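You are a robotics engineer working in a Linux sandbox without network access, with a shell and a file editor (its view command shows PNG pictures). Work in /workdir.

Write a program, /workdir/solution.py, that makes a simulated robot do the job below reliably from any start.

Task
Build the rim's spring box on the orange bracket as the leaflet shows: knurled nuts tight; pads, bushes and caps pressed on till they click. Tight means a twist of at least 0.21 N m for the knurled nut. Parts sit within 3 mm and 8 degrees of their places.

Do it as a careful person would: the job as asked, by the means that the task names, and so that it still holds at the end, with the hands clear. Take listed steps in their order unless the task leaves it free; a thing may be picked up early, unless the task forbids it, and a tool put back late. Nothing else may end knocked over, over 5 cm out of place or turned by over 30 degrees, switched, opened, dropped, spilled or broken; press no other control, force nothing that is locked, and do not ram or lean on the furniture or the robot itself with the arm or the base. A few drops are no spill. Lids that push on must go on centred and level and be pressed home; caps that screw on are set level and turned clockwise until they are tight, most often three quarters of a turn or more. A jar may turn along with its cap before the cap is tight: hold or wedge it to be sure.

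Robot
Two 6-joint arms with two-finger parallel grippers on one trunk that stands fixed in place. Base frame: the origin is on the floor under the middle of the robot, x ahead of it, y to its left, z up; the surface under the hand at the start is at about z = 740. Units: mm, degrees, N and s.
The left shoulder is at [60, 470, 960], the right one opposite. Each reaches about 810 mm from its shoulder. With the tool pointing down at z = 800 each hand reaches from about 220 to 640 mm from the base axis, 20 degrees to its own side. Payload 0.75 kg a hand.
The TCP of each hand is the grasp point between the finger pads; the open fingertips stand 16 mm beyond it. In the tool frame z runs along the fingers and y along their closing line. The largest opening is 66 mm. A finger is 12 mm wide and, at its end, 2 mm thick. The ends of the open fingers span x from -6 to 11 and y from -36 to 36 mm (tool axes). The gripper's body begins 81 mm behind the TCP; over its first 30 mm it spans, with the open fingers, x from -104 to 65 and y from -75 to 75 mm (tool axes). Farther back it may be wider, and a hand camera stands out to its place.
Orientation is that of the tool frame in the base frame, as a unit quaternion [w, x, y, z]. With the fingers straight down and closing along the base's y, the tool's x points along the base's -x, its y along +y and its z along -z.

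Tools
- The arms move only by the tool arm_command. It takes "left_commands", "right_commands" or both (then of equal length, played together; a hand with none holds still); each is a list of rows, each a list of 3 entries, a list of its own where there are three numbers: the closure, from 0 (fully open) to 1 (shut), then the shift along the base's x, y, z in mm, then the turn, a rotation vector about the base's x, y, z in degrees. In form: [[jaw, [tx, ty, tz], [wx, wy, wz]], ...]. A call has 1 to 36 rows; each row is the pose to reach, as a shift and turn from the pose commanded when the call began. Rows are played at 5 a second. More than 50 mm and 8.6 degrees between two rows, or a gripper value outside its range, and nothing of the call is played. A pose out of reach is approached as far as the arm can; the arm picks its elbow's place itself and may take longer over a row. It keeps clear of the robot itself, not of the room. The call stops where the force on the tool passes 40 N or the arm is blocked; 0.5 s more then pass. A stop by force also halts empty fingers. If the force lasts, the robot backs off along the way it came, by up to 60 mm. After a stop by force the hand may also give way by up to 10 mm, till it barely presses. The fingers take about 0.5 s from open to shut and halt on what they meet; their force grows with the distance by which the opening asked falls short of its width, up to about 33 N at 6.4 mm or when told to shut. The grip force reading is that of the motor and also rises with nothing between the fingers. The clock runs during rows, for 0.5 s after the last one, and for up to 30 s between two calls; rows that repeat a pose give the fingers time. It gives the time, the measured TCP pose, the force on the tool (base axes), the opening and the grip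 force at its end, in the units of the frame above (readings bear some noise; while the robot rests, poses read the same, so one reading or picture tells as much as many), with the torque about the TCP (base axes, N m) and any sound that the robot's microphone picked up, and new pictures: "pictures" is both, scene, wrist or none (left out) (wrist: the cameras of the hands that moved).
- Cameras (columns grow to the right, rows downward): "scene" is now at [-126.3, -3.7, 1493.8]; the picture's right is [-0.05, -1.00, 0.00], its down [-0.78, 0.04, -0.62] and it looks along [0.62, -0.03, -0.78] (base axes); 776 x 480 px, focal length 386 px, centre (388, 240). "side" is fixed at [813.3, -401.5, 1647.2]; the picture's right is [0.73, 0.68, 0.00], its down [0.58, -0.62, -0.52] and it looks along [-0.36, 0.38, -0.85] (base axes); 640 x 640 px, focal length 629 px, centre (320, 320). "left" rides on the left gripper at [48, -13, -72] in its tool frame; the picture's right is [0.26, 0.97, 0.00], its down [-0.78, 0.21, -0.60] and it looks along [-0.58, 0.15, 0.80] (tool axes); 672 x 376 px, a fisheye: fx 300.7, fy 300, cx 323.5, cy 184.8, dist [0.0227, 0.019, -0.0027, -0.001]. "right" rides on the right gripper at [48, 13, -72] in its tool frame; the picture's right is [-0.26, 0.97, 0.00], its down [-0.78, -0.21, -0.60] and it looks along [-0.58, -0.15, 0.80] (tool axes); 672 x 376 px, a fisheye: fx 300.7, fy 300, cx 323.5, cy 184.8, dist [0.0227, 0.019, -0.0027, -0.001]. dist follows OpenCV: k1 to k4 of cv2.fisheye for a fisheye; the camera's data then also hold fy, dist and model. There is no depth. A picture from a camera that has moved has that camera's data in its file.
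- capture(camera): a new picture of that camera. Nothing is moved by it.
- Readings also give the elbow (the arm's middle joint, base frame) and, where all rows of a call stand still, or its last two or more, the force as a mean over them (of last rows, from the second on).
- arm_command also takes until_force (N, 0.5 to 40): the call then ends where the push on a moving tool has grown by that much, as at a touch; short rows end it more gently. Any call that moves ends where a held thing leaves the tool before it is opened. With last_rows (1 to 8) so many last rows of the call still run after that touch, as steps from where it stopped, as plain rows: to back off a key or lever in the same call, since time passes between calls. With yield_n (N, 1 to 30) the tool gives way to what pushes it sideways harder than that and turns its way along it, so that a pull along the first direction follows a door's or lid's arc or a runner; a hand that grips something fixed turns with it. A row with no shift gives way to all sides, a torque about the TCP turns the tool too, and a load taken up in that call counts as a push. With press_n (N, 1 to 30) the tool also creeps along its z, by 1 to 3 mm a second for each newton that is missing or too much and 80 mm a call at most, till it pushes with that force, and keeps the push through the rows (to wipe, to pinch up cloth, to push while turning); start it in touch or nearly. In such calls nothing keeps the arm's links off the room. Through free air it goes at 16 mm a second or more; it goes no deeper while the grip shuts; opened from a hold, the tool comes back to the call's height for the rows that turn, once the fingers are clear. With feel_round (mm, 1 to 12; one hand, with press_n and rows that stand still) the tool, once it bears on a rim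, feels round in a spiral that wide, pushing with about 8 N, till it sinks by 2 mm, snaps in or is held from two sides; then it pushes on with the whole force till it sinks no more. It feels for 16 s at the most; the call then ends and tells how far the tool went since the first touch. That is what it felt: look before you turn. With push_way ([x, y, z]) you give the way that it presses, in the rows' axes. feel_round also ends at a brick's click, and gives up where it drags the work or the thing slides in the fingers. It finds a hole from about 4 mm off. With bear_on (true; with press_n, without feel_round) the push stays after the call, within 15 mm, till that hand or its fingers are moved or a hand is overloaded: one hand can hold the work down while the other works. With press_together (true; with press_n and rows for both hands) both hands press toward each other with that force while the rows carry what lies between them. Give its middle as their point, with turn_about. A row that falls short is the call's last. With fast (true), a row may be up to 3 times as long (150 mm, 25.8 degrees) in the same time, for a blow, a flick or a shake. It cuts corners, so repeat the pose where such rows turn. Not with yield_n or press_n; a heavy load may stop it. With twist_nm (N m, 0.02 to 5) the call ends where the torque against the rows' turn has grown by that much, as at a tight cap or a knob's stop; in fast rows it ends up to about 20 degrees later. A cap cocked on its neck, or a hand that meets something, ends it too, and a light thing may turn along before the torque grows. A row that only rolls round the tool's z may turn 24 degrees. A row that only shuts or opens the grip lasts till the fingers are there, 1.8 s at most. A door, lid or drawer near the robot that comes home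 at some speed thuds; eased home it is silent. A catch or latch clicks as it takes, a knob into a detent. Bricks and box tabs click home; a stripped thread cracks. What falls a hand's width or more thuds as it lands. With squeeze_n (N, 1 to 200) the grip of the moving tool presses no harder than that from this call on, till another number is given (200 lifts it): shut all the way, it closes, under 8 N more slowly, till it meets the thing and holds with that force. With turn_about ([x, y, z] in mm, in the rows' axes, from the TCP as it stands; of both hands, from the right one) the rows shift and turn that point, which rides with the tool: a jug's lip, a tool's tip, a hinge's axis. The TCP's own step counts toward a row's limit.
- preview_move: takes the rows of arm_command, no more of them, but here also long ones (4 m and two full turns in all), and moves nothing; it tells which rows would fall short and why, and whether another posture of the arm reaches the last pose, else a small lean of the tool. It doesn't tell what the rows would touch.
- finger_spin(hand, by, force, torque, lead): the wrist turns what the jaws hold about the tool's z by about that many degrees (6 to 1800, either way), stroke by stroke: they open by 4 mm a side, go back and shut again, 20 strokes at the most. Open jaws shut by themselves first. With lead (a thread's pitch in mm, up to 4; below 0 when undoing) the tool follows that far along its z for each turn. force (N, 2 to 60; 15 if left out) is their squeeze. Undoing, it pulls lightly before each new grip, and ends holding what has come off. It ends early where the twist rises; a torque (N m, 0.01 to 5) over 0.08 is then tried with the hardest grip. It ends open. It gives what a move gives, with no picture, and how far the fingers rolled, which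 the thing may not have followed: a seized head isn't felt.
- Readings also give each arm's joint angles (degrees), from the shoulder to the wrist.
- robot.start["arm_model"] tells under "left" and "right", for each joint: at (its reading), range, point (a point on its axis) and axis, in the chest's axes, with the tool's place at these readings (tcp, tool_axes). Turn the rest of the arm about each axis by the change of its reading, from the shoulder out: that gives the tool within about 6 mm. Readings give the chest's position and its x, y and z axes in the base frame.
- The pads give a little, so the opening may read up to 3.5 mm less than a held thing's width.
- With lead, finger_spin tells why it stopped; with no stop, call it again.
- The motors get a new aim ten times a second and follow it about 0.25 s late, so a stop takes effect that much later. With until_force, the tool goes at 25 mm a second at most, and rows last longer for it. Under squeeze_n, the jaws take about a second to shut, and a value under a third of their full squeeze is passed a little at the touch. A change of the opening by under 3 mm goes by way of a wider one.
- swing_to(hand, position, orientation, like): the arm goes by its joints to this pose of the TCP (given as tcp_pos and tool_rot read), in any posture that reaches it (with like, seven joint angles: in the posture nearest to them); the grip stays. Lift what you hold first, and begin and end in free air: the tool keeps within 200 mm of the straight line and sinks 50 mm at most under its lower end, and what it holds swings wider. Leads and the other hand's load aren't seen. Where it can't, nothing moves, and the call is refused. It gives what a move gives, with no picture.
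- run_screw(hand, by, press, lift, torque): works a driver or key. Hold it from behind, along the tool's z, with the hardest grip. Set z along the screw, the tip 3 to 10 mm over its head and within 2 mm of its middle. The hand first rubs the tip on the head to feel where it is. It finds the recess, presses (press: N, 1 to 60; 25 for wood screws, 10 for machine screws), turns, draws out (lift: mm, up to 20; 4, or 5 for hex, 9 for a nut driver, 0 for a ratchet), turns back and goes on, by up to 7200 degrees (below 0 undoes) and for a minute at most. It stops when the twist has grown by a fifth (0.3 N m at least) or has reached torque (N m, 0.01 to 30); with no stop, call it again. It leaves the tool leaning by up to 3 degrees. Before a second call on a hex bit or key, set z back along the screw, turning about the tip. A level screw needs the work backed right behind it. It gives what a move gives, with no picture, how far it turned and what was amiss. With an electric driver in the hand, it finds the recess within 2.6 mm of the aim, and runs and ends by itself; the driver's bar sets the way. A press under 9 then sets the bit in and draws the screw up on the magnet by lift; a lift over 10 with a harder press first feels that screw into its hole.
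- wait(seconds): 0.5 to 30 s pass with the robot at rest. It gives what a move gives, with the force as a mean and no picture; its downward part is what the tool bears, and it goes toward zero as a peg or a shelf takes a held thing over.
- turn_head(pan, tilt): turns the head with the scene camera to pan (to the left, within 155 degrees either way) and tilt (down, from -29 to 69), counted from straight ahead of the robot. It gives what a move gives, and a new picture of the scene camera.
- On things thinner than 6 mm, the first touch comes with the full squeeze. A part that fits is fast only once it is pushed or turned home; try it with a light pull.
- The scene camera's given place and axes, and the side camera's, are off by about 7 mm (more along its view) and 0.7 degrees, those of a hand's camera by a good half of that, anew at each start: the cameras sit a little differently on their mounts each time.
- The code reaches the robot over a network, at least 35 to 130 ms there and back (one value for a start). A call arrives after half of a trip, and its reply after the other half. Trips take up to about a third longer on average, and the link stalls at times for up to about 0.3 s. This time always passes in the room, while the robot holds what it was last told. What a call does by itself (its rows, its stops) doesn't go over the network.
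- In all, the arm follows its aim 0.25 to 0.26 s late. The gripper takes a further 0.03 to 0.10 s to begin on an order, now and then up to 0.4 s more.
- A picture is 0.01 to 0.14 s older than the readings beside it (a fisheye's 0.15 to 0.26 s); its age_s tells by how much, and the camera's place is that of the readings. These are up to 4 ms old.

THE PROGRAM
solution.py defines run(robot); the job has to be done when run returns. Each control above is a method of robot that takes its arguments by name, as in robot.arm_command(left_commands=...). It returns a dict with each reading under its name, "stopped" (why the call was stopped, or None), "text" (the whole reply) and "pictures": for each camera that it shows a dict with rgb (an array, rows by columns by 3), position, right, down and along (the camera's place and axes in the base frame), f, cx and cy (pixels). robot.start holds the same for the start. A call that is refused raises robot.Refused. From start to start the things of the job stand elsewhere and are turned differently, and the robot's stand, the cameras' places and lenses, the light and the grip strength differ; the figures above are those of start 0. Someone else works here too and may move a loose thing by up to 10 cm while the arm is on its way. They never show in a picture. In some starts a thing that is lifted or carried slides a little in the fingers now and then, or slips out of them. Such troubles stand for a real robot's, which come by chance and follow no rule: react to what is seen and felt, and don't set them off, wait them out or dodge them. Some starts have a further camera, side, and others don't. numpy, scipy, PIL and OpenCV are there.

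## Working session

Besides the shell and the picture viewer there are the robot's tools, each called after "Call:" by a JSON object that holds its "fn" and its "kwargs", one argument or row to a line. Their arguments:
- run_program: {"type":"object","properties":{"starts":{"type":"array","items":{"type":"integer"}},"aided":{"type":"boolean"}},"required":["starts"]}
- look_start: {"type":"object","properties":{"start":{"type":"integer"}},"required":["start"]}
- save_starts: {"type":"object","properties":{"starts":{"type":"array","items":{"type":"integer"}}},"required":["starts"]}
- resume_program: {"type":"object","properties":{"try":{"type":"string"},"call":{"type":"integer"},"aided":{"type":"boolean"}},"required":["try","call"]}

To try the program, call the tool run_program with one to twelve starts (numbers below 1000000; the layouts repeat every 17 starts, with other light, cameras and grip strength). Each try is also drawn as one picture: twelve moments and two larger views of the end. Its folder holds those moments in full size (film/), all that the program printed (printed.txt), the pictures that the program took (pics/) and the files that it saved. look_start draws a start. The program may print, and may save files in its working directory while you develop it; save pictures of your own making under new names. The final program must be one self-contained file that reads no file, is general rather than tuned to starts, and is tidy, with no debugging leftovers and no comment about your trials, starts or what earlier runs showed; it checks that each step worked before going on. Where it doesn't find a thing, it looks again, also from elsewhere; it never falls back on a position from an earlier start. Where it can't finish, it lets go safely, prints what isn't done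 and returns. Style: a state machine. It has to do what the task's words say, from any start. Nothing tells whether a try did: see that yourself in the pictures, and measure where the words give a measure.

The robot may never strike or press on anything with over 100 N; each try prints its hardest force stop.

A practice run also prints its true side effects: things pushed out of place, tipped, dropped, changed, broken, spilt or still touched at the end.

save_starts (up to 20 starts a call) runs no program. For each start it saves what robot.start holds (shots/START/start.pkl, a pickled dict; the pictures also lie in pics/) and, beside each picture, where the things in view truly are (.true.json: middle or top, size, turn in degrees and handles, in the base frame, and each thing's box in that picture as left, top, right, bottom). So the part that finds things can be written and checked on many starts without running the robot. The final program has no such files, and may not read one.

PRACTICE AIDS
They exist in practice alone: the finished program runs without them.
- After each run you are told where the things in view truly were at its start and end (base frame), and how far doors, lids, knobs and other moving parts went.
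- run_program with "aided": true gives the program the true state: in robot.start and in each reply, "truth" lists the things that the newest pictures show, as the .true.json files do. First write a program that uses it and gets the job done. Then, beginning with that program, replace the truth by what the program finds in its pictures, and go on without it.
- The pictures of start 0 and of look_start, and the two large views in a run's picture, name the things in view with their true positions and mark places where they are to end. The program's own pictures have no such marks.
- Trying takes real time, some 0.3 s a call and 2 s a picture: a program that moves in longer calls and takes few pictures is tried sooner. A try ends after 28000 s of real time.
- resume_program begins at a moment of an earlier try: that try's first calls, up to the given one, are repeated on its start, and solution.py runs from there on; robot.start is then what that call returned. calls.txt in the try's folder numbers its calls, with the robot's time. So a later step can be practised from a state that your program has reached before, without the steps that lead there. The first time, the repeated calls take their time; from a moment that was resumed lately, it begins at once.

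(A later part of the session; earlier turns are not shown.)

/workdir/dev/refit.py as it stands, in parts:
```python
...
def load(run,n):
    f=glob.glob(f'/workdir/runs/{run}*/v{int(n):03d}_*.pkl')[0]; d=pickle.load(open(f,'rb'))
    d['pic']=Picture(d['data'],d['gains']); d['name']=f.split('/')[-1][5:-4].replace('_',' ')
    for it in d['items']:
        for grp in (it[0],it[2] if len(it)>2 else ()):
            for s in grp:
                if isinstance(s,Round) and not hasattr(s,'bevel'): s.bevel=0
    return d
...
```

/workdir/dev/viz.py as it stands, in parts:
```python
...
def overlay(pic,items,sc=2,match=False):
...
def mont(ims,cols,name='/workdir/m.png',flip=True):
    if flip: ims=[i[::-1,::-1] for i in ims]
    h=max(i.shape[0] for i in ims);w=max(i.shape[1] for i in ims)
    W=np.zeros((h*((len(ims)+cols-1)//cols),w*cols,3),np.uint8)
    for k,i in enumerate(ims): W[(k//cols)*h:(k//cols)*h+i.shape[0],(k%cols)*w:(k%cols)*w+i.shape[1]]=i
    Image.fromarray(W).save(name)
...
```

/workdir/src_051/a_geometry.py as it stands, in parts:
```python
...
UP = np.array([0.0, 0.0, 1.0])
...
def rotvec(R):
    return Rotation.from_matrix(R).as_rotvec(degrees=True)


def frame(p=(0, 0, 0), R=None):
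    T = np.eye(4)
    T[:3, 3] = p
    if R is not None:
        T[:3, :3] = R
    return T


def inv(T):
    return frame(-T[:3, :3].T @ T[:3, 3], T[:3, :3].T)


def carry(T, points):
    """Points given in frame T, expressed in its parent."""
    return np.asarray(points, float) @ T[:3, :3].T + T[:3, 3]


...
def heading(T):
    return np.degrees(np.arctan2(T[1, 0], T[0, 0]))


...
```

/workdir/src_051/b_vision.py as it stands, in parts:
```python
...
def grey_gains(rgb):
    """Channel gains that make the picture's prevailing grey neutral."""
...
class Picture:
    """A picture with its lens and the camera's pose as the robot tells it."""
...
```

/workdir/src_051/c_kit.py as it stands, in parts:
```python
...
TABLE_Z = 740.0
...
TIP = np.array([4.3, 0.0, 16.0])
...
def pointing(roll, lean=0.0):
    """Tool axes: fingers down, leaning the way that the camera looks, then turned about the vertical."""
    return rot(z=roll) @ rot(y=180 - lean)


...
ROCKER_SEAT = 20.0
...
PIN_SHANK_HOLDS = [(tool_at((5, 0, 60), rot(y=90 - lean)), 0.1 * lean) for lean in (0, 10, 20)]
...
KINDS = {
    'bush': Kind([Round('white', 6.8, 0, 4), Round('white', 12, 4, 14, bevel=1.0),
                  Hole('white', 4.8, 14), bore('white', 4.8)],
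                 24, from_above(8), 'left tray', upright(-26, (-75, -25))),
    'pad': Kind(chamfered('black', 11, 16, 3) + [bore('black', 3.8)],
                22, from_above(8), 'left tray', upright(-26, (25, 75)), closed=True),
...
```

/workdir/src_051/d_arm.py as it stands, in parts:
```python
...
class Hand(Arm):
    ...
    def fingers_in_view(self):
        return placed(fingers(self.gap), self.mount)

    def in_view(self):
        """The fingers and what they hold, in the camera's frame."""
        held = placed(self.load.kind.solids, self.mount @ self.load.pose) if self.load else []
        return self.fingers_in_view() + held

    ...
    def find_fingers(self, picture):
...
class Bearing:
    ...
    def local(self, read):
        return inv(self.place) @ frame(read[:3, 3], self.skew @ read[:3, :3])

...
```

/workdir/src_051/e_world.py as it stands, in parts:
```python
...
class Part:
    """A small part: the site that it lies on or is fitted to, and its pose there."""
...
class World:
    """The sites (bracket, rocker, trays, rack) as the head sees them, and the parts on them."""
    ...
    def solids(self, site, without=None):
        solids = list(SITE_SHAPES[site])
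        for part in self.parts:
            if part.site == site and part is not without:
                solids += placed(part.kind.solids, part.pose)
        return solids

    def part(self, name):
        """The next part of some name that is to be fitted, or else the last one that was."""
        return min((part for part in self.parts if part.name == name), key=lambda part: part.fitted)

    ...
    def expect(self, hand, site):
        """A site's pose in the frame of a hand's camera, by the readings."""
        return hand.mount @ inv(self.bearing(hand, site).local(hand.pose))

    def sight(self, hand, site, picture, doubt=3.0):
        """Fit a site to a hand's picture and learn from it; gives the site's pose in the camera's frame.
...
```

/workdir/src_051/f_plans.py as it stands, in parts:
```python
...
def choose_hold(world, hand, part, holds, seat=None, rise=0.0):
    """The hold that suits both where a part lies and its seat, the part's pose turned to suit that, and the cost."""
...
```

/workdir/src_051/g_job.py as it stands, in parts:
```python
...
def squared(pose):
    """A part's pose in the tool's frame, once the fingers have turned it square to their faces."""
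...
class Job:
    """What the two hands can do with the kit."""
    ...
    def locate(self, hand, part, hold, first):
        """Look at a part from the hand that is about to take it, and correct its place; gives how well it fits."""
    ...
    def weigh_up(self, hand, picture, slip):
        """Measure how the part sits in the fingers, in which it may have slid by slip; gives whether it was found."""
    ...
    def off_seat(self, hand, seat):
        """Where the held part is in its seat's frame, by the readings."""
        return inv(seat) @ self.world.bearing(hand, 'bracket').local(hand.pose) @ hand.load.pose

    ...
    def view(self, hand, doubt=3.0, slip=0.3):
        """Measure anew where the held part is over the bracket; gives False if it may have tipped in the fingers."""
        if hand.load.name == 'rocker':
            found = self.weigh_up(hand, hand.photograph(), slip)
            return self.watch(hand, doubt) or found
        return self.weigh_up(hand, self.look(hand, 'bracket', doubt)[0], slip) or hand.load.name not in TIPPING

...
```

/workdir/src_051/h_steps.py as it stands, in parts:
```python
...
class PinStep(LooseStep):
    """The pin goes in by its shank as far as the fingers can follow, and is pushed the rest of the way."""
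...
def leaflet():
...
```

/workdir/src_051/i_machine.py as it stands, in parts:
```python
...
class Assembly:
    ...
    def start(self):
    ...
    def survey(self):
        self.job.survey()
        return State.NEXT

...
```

View /workdir/m.png

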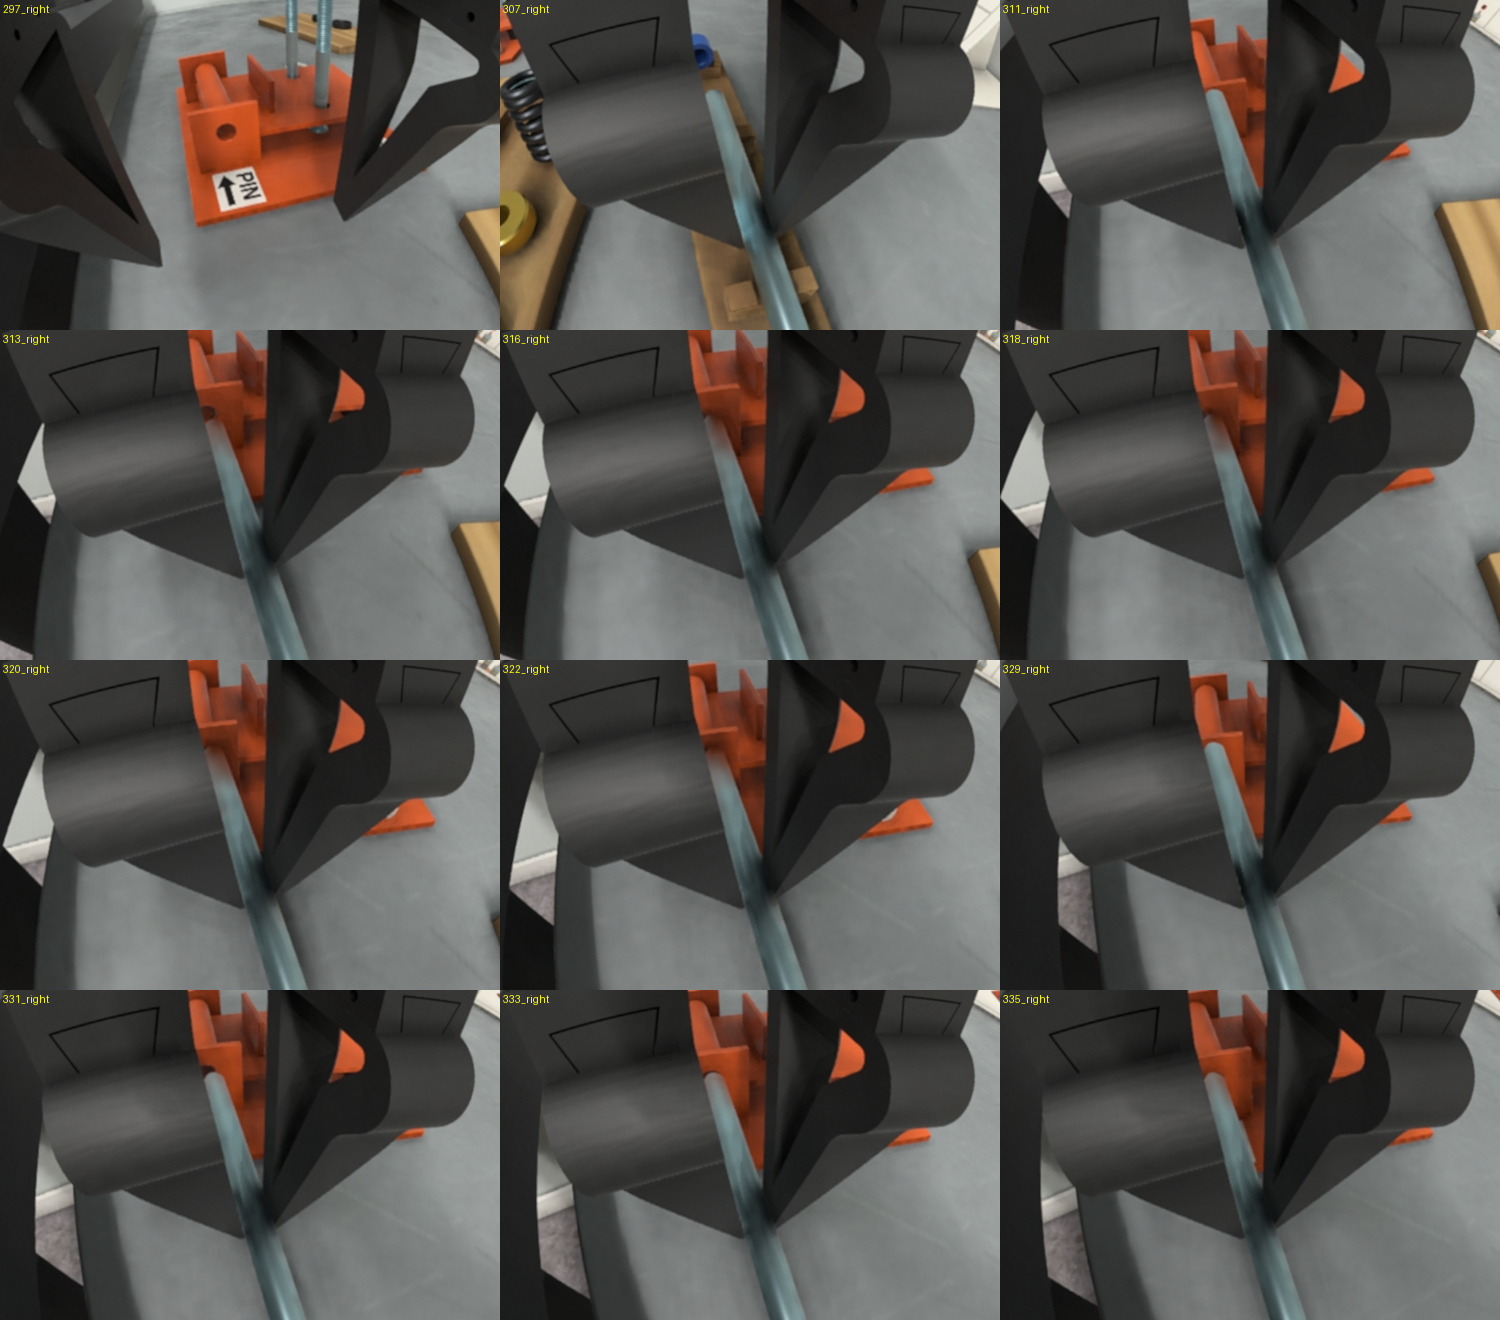

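```bash
cd /workdir && python3 dev/pv.py 051_start220 6 2.2 crop=260,20,380,170 297 313-398
```

```text
27 (1584, 1650)
```

View /workdir/m.png

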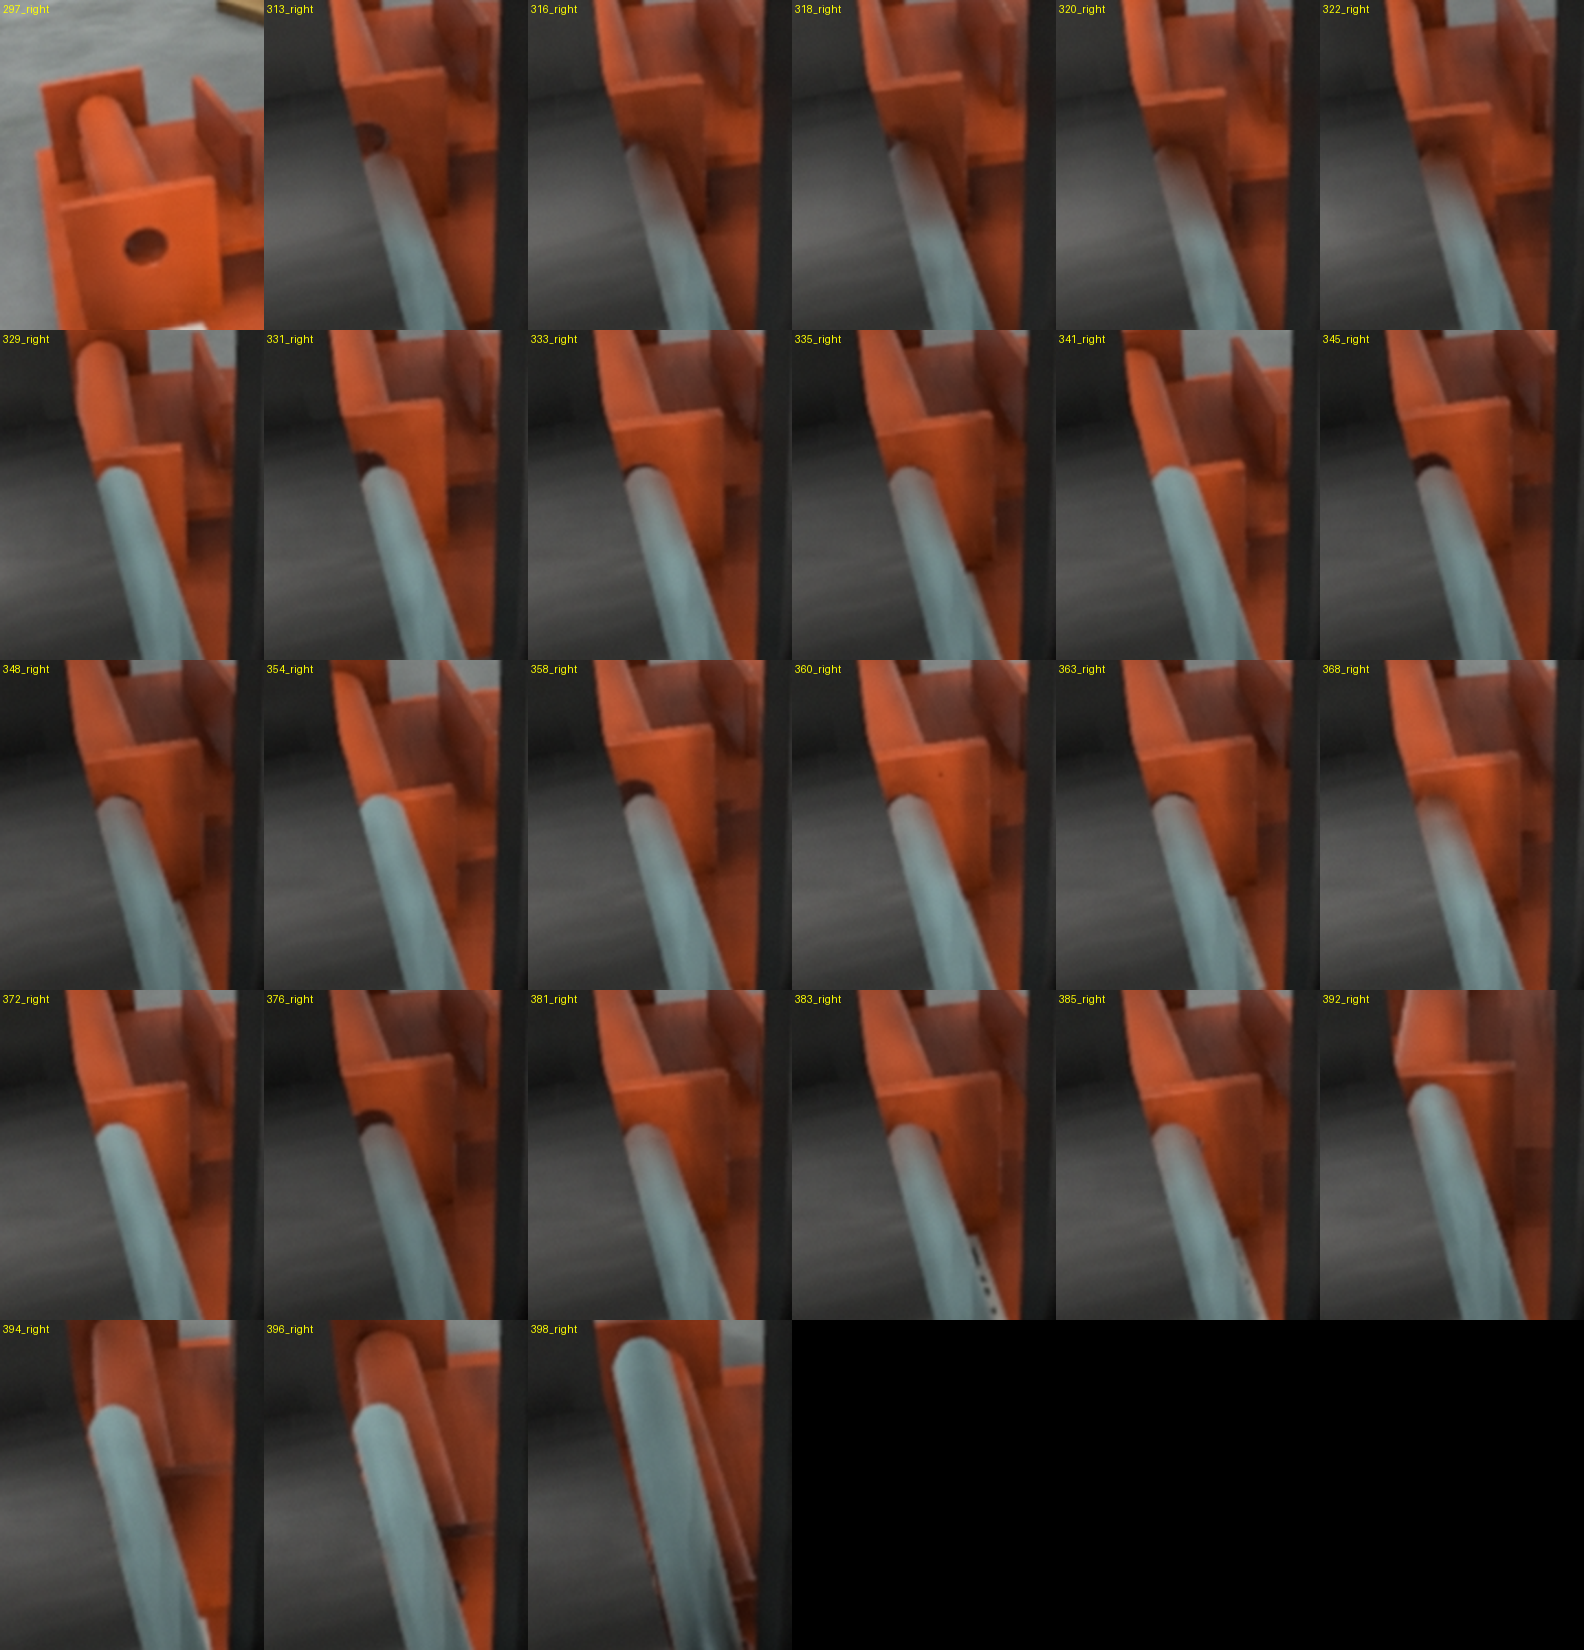

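```bash
cd /workdir && cat > dev/off.py <<'E'
"""offline helpers: rebuild hands/world from a clean run's pictures"""
import sys,glob,json,os; sys.path[:0]=['/workdir/src','/workdir/dev']
import hooks
from i_machine import *
import a_geometry,b_vision,c_kit,d_arm,e_world,f_plans,g_job,h_steps,i_machine
from PIL import Image
from viz import overlay,mont
KEPT=[]
def _log(*a): print(*a)
def _keep(tag,p,items,**k): KEPT.append((tag,p,items)); return ''
for m in (d_arm,e_world,f_plans,g_job,h_steps,i_machine): m.log=_log; m.keep=_keep
np.set_printoptions(precision=1,suppress=True,linewidth=200)
class Rec:
    def __init__(s,run):
        s.dir=sorted(glob.glob(f'/workdir/runs/{run}*'))[0]
        s.files=sorted(glob.glob(s.dir+'/pics/*.png'),key=lambda f:int(f.split('/')[-1].split('_')[0]))
        s.ids=[(int(f.split('/')[-1].split('_')[0]),f.split('_')[-1][:-4]) for f in s.files]
    def data(s,n,cam=None):
        f=[f for f,(i,c) in zip(s.files,s.ids) if i==n and cam in (None,c)][0]
        d=json.load(open(f[:-3]+'json')); d['rgb']=np.array(Image.open(f).convert('RGB')); return d
class FH(Hand):
    pose=None; gap=66.0
    def __init__(s,rec,side):
        import pickle
        st=pickle.load(open('/workdir/shots/0/start.pkl','rb')); q=st[side+'_tool_rot']
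        s.rec,s.side,s.load=rec,side,None
        mine=[i for i,c in rec.ids if c==side]
        s.gains=grey_gains(rec.data(mine[0],side)['rgb'])
        s.told_mount=inv(Picture(st['pictures'][side],s.gains).told)@frame(st[side+'_tcp_pos'],Rotation.from_quat([q[1],q[2],q[3],q[0]]).as_matrix())
        s.mount=s.told_mount; s.skew=np.eye(3); s.offset=np.zeros(3); s.bearings={}
        s.find_fingers(Picture(rec.data(mine[1] if mine[0]==0 else mine[0],side),s.gains))
    def at(s,n,gap=None):
        s.pic=Picture(s.rec.data(n,s.side),s.gains); s.pose=s.pic.told@s.told_mount
        if gap: s.gap=gap
        return s.pic
    def photograph(s): return s.pic
def setup(run,before):
    rec=Rec(run); job=Job.__new__(Job); job.hands={k:FH(rec,k) for k in ('left','right')}
    w=job.world=World.__new__(World); sc=[i for i,c in rec.ids if c=='scene']
    w.gains=grey_gains(rec.data(sc[0],'scene')['rgb']); w.places={'table':frame(TABLE_Z*UP)}
    w.parts=[Part(name,kind.tray,slot) for name,kind in KINDS.items() for slot in kind.slots]
    return rec,job,w,Picture(rec.data([i for i in sc if i<=before][-1],'scene'),w.gains)
def fitted(w,n):
    for st in leaflet()[:n]:
        p=w.part(st.name); p.site,p.pose,p.fitted='bracket',st.seat,True
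def sheet(ks,cols,sc=2,crop=None):
    ims=[]
    for k in ks:
        tag,p,items=KEPT[k] if isinstance(k,int) else k
        im=overlay(p,items,sc)
        if p.fisheye: im=im[::-1,::-1]
        if crop: im=im[crop[1]*sc:crop[3]*sc,crop[0]*sc:crop[2]*sc]
        ims.append(np.ascontiguousarray(im))
    mont(ims,cols,flip=False)
E
cat > dev/o220.py <<'E'
from off import *
rec,job,w,head=setup('051_start220',297)
caps=[l.split()[0] for l in open(rec.dir+'/calls.txt') if 'capture' in l or 'turn_head' in l]
pics=[i for i in rec.ids if i[0]>0]
print(len(caps),len(pics),[(c,p[0]) for c,p in zip(caps,pics) if 290<p[0]<400])
fitted(w,4); w.survey(head); fitted(w,1) if 0 else 0
p=w.part('rocker'); p.site,p.pose,p.fitted='bracket',frame(ROCKER_SEAT*UP),True
h=job.hands['right']
w.sight(h,'bracket',h.at(297,66),30)
pin=w.part('pin'); 
w.sight(h,'rack',h.at(299,66),30)
h.at(301,32); print('lean',rotvec(h.bearings['rack'].local(h.pose)[:3,:3]@pointing(90).T))
for hold,_ in PIN_SHANK_HOLDS[:1]:
    hold,pose,cost=choose_hold(w,h,pin,pin.kind.holds,PinStep().entry,-52); pin.pose=pose
    job.locate(h,pin,hold,True); h.at(303); job.locate(h,pin,hold,False)
    h.at(307,8.5); off=carry(inv(h.bearings['rack'].local(h.pose))@pin.pose@hold,TIP)-TIP; print('off',off)
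    pin.pose=frame(off*[1,0,1])@squared(inv(hold)); pin.site='right'; h.load=pin
    job.weigh_up(h,h.pic,0.5)
    ks=[]
    for n in (311,313,316,318,320,322,329,331,333,335):
        print('---',n); h.at(n); e=PinStep().entry
        print('before',carry(job.off_seat(h,e),135.5*UP)-[0,0,135.5-52])
        job.view(h,*((8,2.0) if n in (311,329) else ()))
        print('nose',carry(job.off_seat(h,e),135.5*UP)-[0,0,135.5-52], 'heading',heading(h.bearings['bracket'].place))
        ks.append(('',h.pic,[(w.solids('bracket'),w.expect(h,'bracket'),h.in_view()),(pin.kind.solids,h.mount@pin.pose,h.fingers_in_view())]))
sheet(ks,5,2,(250,0,400,250))
E
cd dev && python3 o220.py 2>&1 | grep -v "^  part\|^survey"
```

```text
left mount [-3.1  1.7  0.   0.   0.3 -0.2] 0.97 
right mount [-4.  -1.3  4.1  0.1 -0.2 -0.4] 0.92 
128 128 [('257', 293), ('260', 297), ('262', 299), ('264', 301), ('266', 303), ('270', 307), ('273', 311), ('275', 313), ('278', 316), ('280', 318), ('282', 320), ('284', 322), ('290', 329), ('292', 331), ('294', 333), ('296', 335), ('302', 341), ('306', 345), ('308', 348), ('314', 354), ('318', 358), ('320', 360), ('323', 363), ('327', 368), ('331', 372), ('335', 376), ('340', 381), ('342', 383), ('344', 385), ('350', 392), ('352', 394), ('354', 396), ('356', 398)]
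  sight bracket [14.3  7.1  1.3  0.2 -0.5 -1.3] share 0.96 423 
  sight rack [-1.  -1.4 -3.6  0.6  1.2 -0.2] share 0.85 422 
lean [-0.1 -5.2  0. ]
  sight rack [ 0.1  1.8  0.8 -0.2 -0.2 -0.1] share 0.95 338 
  sight rack [-0.6  0.3 -0.4 -0.1 -0.1  0. ] share 0.97 354 
off [1.4 0.3 0.8]
  in hand pin [-0.1 -0.7  0.  -0.   0.   0.1] 0.96
--- 311
before [ -1.3 -19.2 -16. ]
  sight bracket [ 0.1 -0.1  0.8  0.3  0.1  0.8] share 0.96 101 
  in hand pin [-0.4 -0.  -0.   0.  -0.5 -0. ] 0.93
nose [ -2.4 -19.4 -14.4] heading 2.341319484068765
--- 313
before [ 1.2  0.7 -9.9]
  sight bracket [-0.3  0.5 -0.1 -0.1  0.  -0.4] share 0.83 49 
  in hand pin [ 0. -0.  0.  0.  0. -0.] 0.89
nose [  2.    0.7 -10.7] heading 1.9622733711866593
--- 316
before [6.4 6.  8.6]
  sight bracket [ 1.6  3.4  1.1 -0.3  0.  -0.2] share 0.66 51 
  in hand pin [ 0.2 -0.   0.   0.   0.   0.1] 0.87
nose [5.1 7.4 4.7] heading 1.755046820343082
--- 318
before [ 5.1  8.  12.2]
  sight bracket [-0.1  8.5 -1.2  0.2  0.2 -2.6] share 0.95 69 
  in hand pin [ 0.1 -0.   0.  -0.   0.   0.3] 0.86
nose [7.8 6.8 1.8] heading -0.8555780906229895
--- 320
before [ 5.2  3.2 17.4]
  sight bracket [ 0.3 12.9 -0.3  0.   0.4 -3.2] share 0.91 95 
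  in hand pin [0.1 0.  0.  0.  0.  0. ] 0.87
nose [7.5 3.3 1.9] heading -4.028050359759765
--- 322
before [ 2.9 -0.4 19.5]
  sight bracket [-0.9 14.4 -0.5 -0.2  0.5 -3.5] share 0.91 101 
  in hand pin [0.2 0.  0.  0.  0.  0.1] 0.86
nose [ 6.8 -0.4  2. ] heading -7.540611676571638
--- 329
before [ -6.  -18.6  -5.8]
  sight bracket [-0.  10.7  2.2  0.4 -0.6 -2.1] share 0.76 81 
  in hand pin [-0.  -0.  -0.   0.  -0.3  0.4] 0.91
nose [ -2.3 -18.  -18.1] heading -9.614810330098038
--- 331
before [-1.1 -0.5 -9.2]
  sight bracket [-0.8  3.4 -0.9 -0.2 -0.1 -1.9] share 0.76 45 
  in hand pin [ 0.2  0.   0.   0.   0.  -0. ] 0.85
nose [  2.   -1.3 -14.5] heading -11.49356403646226
--- 333
before [-0.3 -0.3 -6.1]
  sight bracket [-0.8  0.3 -0.3  0.   0.  -0.8] share 0.99 75 
  in hand pin [ 0.4 -0.   0.  -0.   0.   0. ] 0.9
nose [ 1.3 -0.7 -7.5] heading -12.269499186963028
--- 335
before [ 0.1 -1.2 -6.2]
  sight bracket [ 0.2  0.4 -0.1  0.   0.  -0.1] share 0.95 61 
  in hand pin [ 0.1  0.   0.   0.   0.  -0. ] 0.72
nose [-0.  -1.3 -6.7] heading -12.3769254881501
```

View /workdir/m.png

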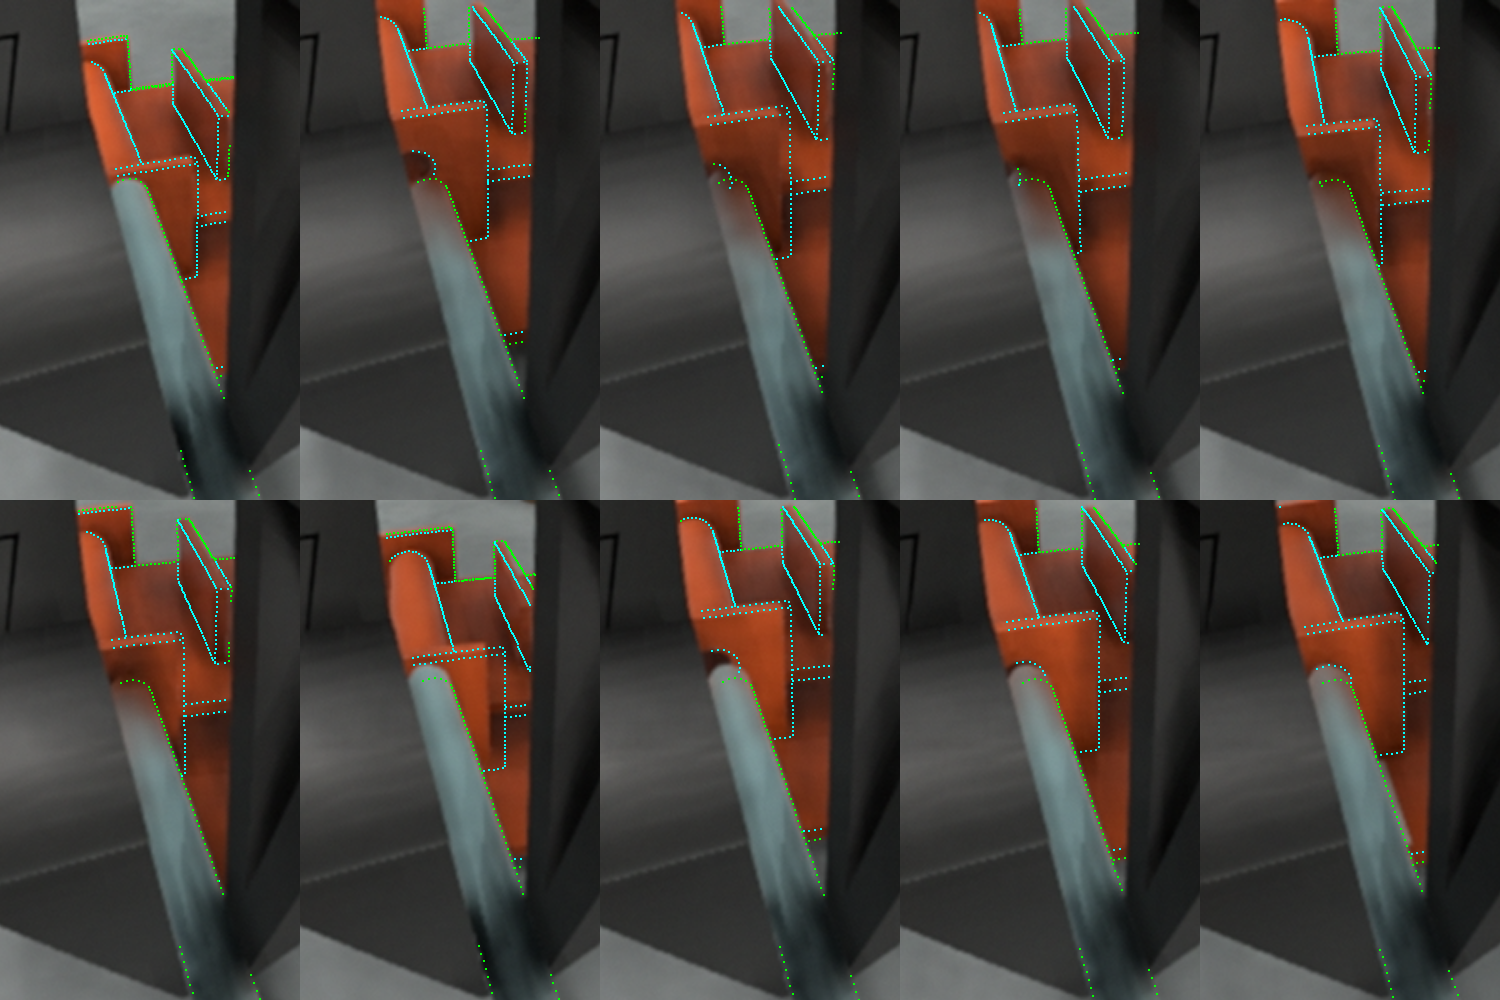

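```bash
cd /workdir && python3 dev/pv.py 051_start215 3 0.8 740-790; ls runs/051_start215/pics | grep png | sort -n | sed -n '195,252p' | tr '\n' ' '
```

```text
19 (1611, 2324)
728_right.png 730_right.png 734_right.png 743_right.png 745_scene.png 746_scene.png 748_right.png 750_right.png 752_right.png 754_right.png 761_scene.png 762_scene.png 764_right.png 766_right.png 768_right.png 770_right.png 777_scene.png 778_scene.png 780_right.png 782_right.png 784_right.png 786_right.png 793_scene.png 794_scene.png 796_right.png 798_right.png 800_right.png 802_right.png 809_scene.png 810_scene.png 812_right.png 814_right.png 816_right.png 818_right.png 825_scene.png 826_scene.png 828_right.png 830_right.png 832_right.png 834_right.png 841_scene.png 842_scene.png 844_right.png 846_right.png 848_right.png 850_right.png 857_scene.png 858_scene.png 860_right.png 862_right.png 864_right.png 866_right.png 873_scene.png 874_scene.png 876_right.png 878_right.png 880_right.png 882_right.png 
```

View /workdir/m.png

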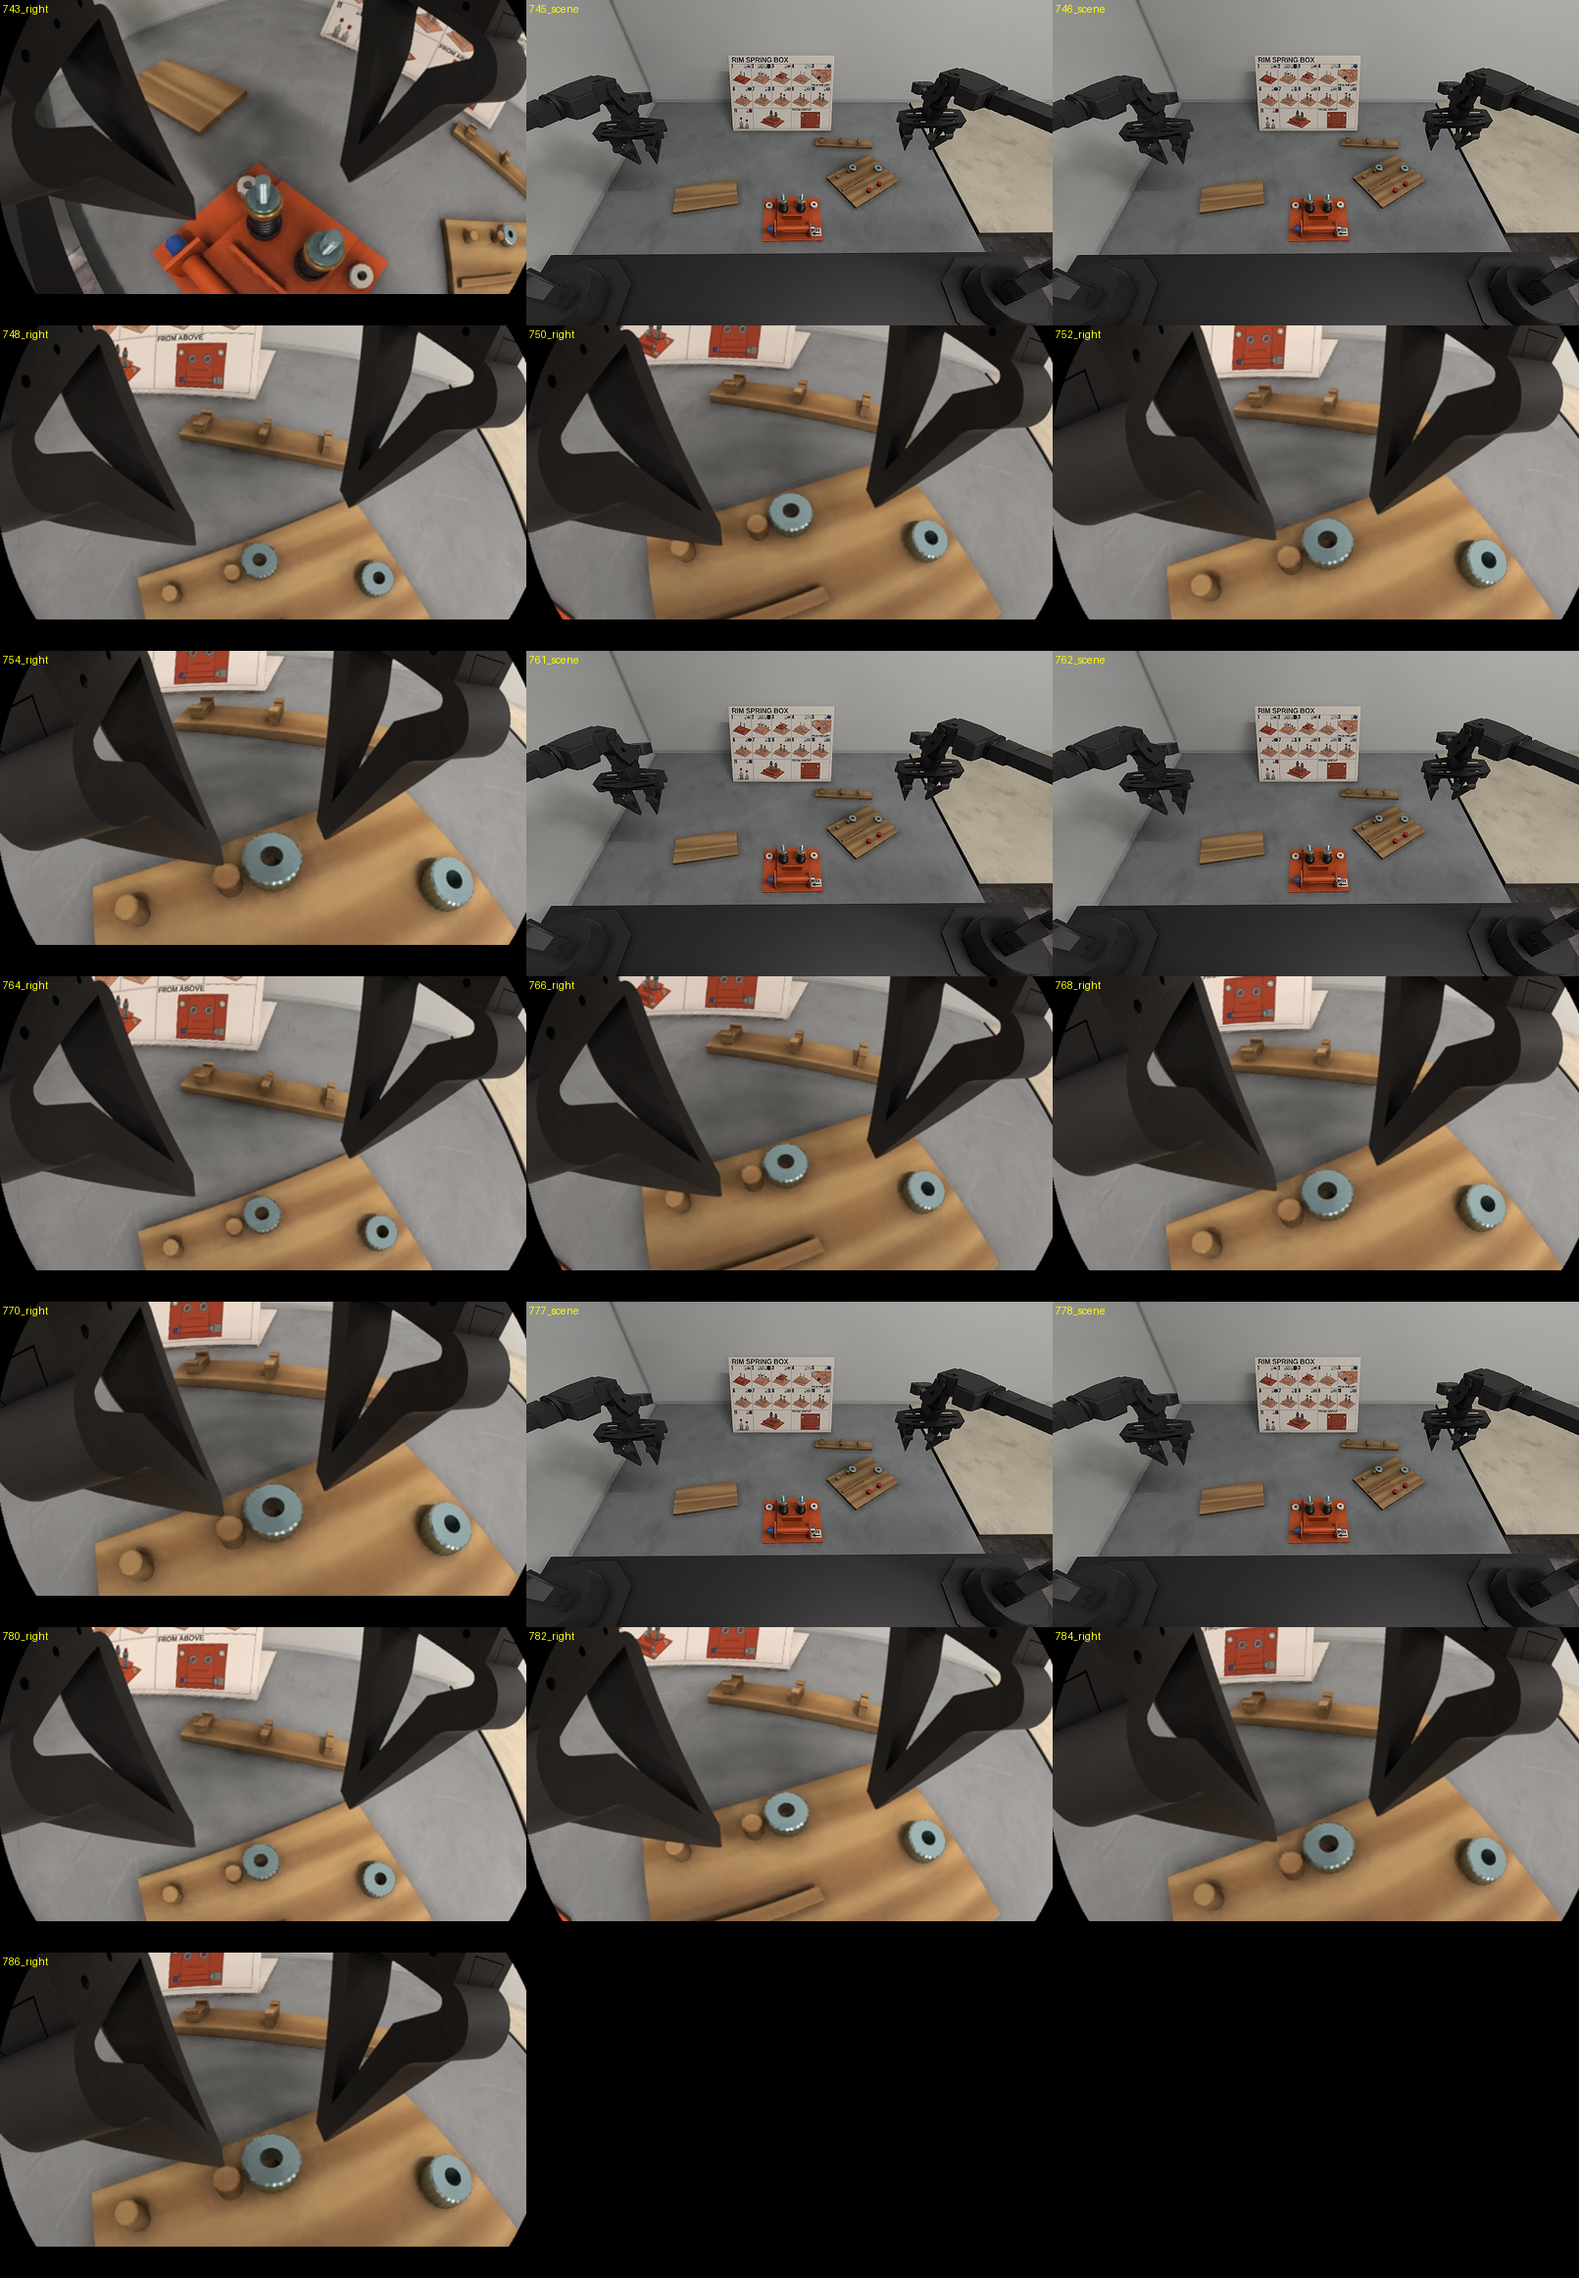

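```bash
cd /workdir && python3 - <<'E'
import glob,json
for f in sorted(glob.glob('/workdir/runs/051_start222/pics/*.json'),key=lambda f:int(f.split('/')[-1].split('_')[0])):
    n=int(f.split('/')[-1].split('_')[0])
    if 660<n<960: d=json.load(open(f)); print(f.split('/')[-1][:-9],[round(v) for v in d['position']] if 'scene' not in f else '',end='|')
E
```

```text
664_r [300, -73, 944]|666_r [491, -242, 883]|668_r [492, -236, 870]|675_r [492, -239, 844]|678_r [295, -19, 961]|681_r [298, -17, 949]|685_r [298, -17, 948]|690_r [299, -17, 901]|704_r [299, -19, 940]|706_r [487, -284, 889]|708_r [489, -283, 871]|714_r [489, -283, 845]|718_r [298, -76, 963]|721_r [300, -73, 954]|724_r [300, -73, 948]|741_r [298, -72, 943]|743_r [473, -175, 886]|745_r [473, -172, 868]|748_r [473, -172, 844]|751_r [295, -20, 957]|758_r [282, -48, 978]|770_r [297, -18, 941]|776_r [280, -47, 978]|787_r [283, 16, 939]|793_r [282, -49, 980]|807_r [299, -21, 941]|813_r [284, -47, 979]|825_r [281, 18, 944]|831_r [281, -46, 982]|847_r [298, -16, 944]|853_r [283, -47, 979]|866_r [283, 16, 939]|872_r [282, -48, 980]|874_s |875_s |877_r [354, -130, 928]|880_ [297, 54, 1018]|883_r [193, -143, 933]|885_r [514, -201, 860]|887_r [280, -84, 941]|889_r [349, -269, 940]|891_r [572, -190, 876]|894_ [583, 395, 858]|897_r [274, -253, 934]|899_r [502, -235, 930]|901_r [286, -41, 959]|904_r [461, -77, 903]|906_r [560, -230, 879]|909_ [276, 252, 931]|912_r [531, -328, 867]|914_r [539, -340, 874]|917_ [499, 239, 920]|920_r [283, -44, 972]|922_r [282, -45, 1012]|924_r [469, -225, 885]|926_r [472, -219, 871]|931_r [471, -221, 847]|934_r [294, -76, 956]|936_r [298, -75, 946]|947_r [298, -75, 943]|949_r [298, -75, 944]|952_r [298, -75, 929]|958_r [299, -76, 958]|
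```

```bash
cd /workdir && python3 dev/pv.py 051_start222 3 0.78 751 758 770 787 872 875 877 880 883 887 901 920
```

```text
12 (1572, 1296)
```

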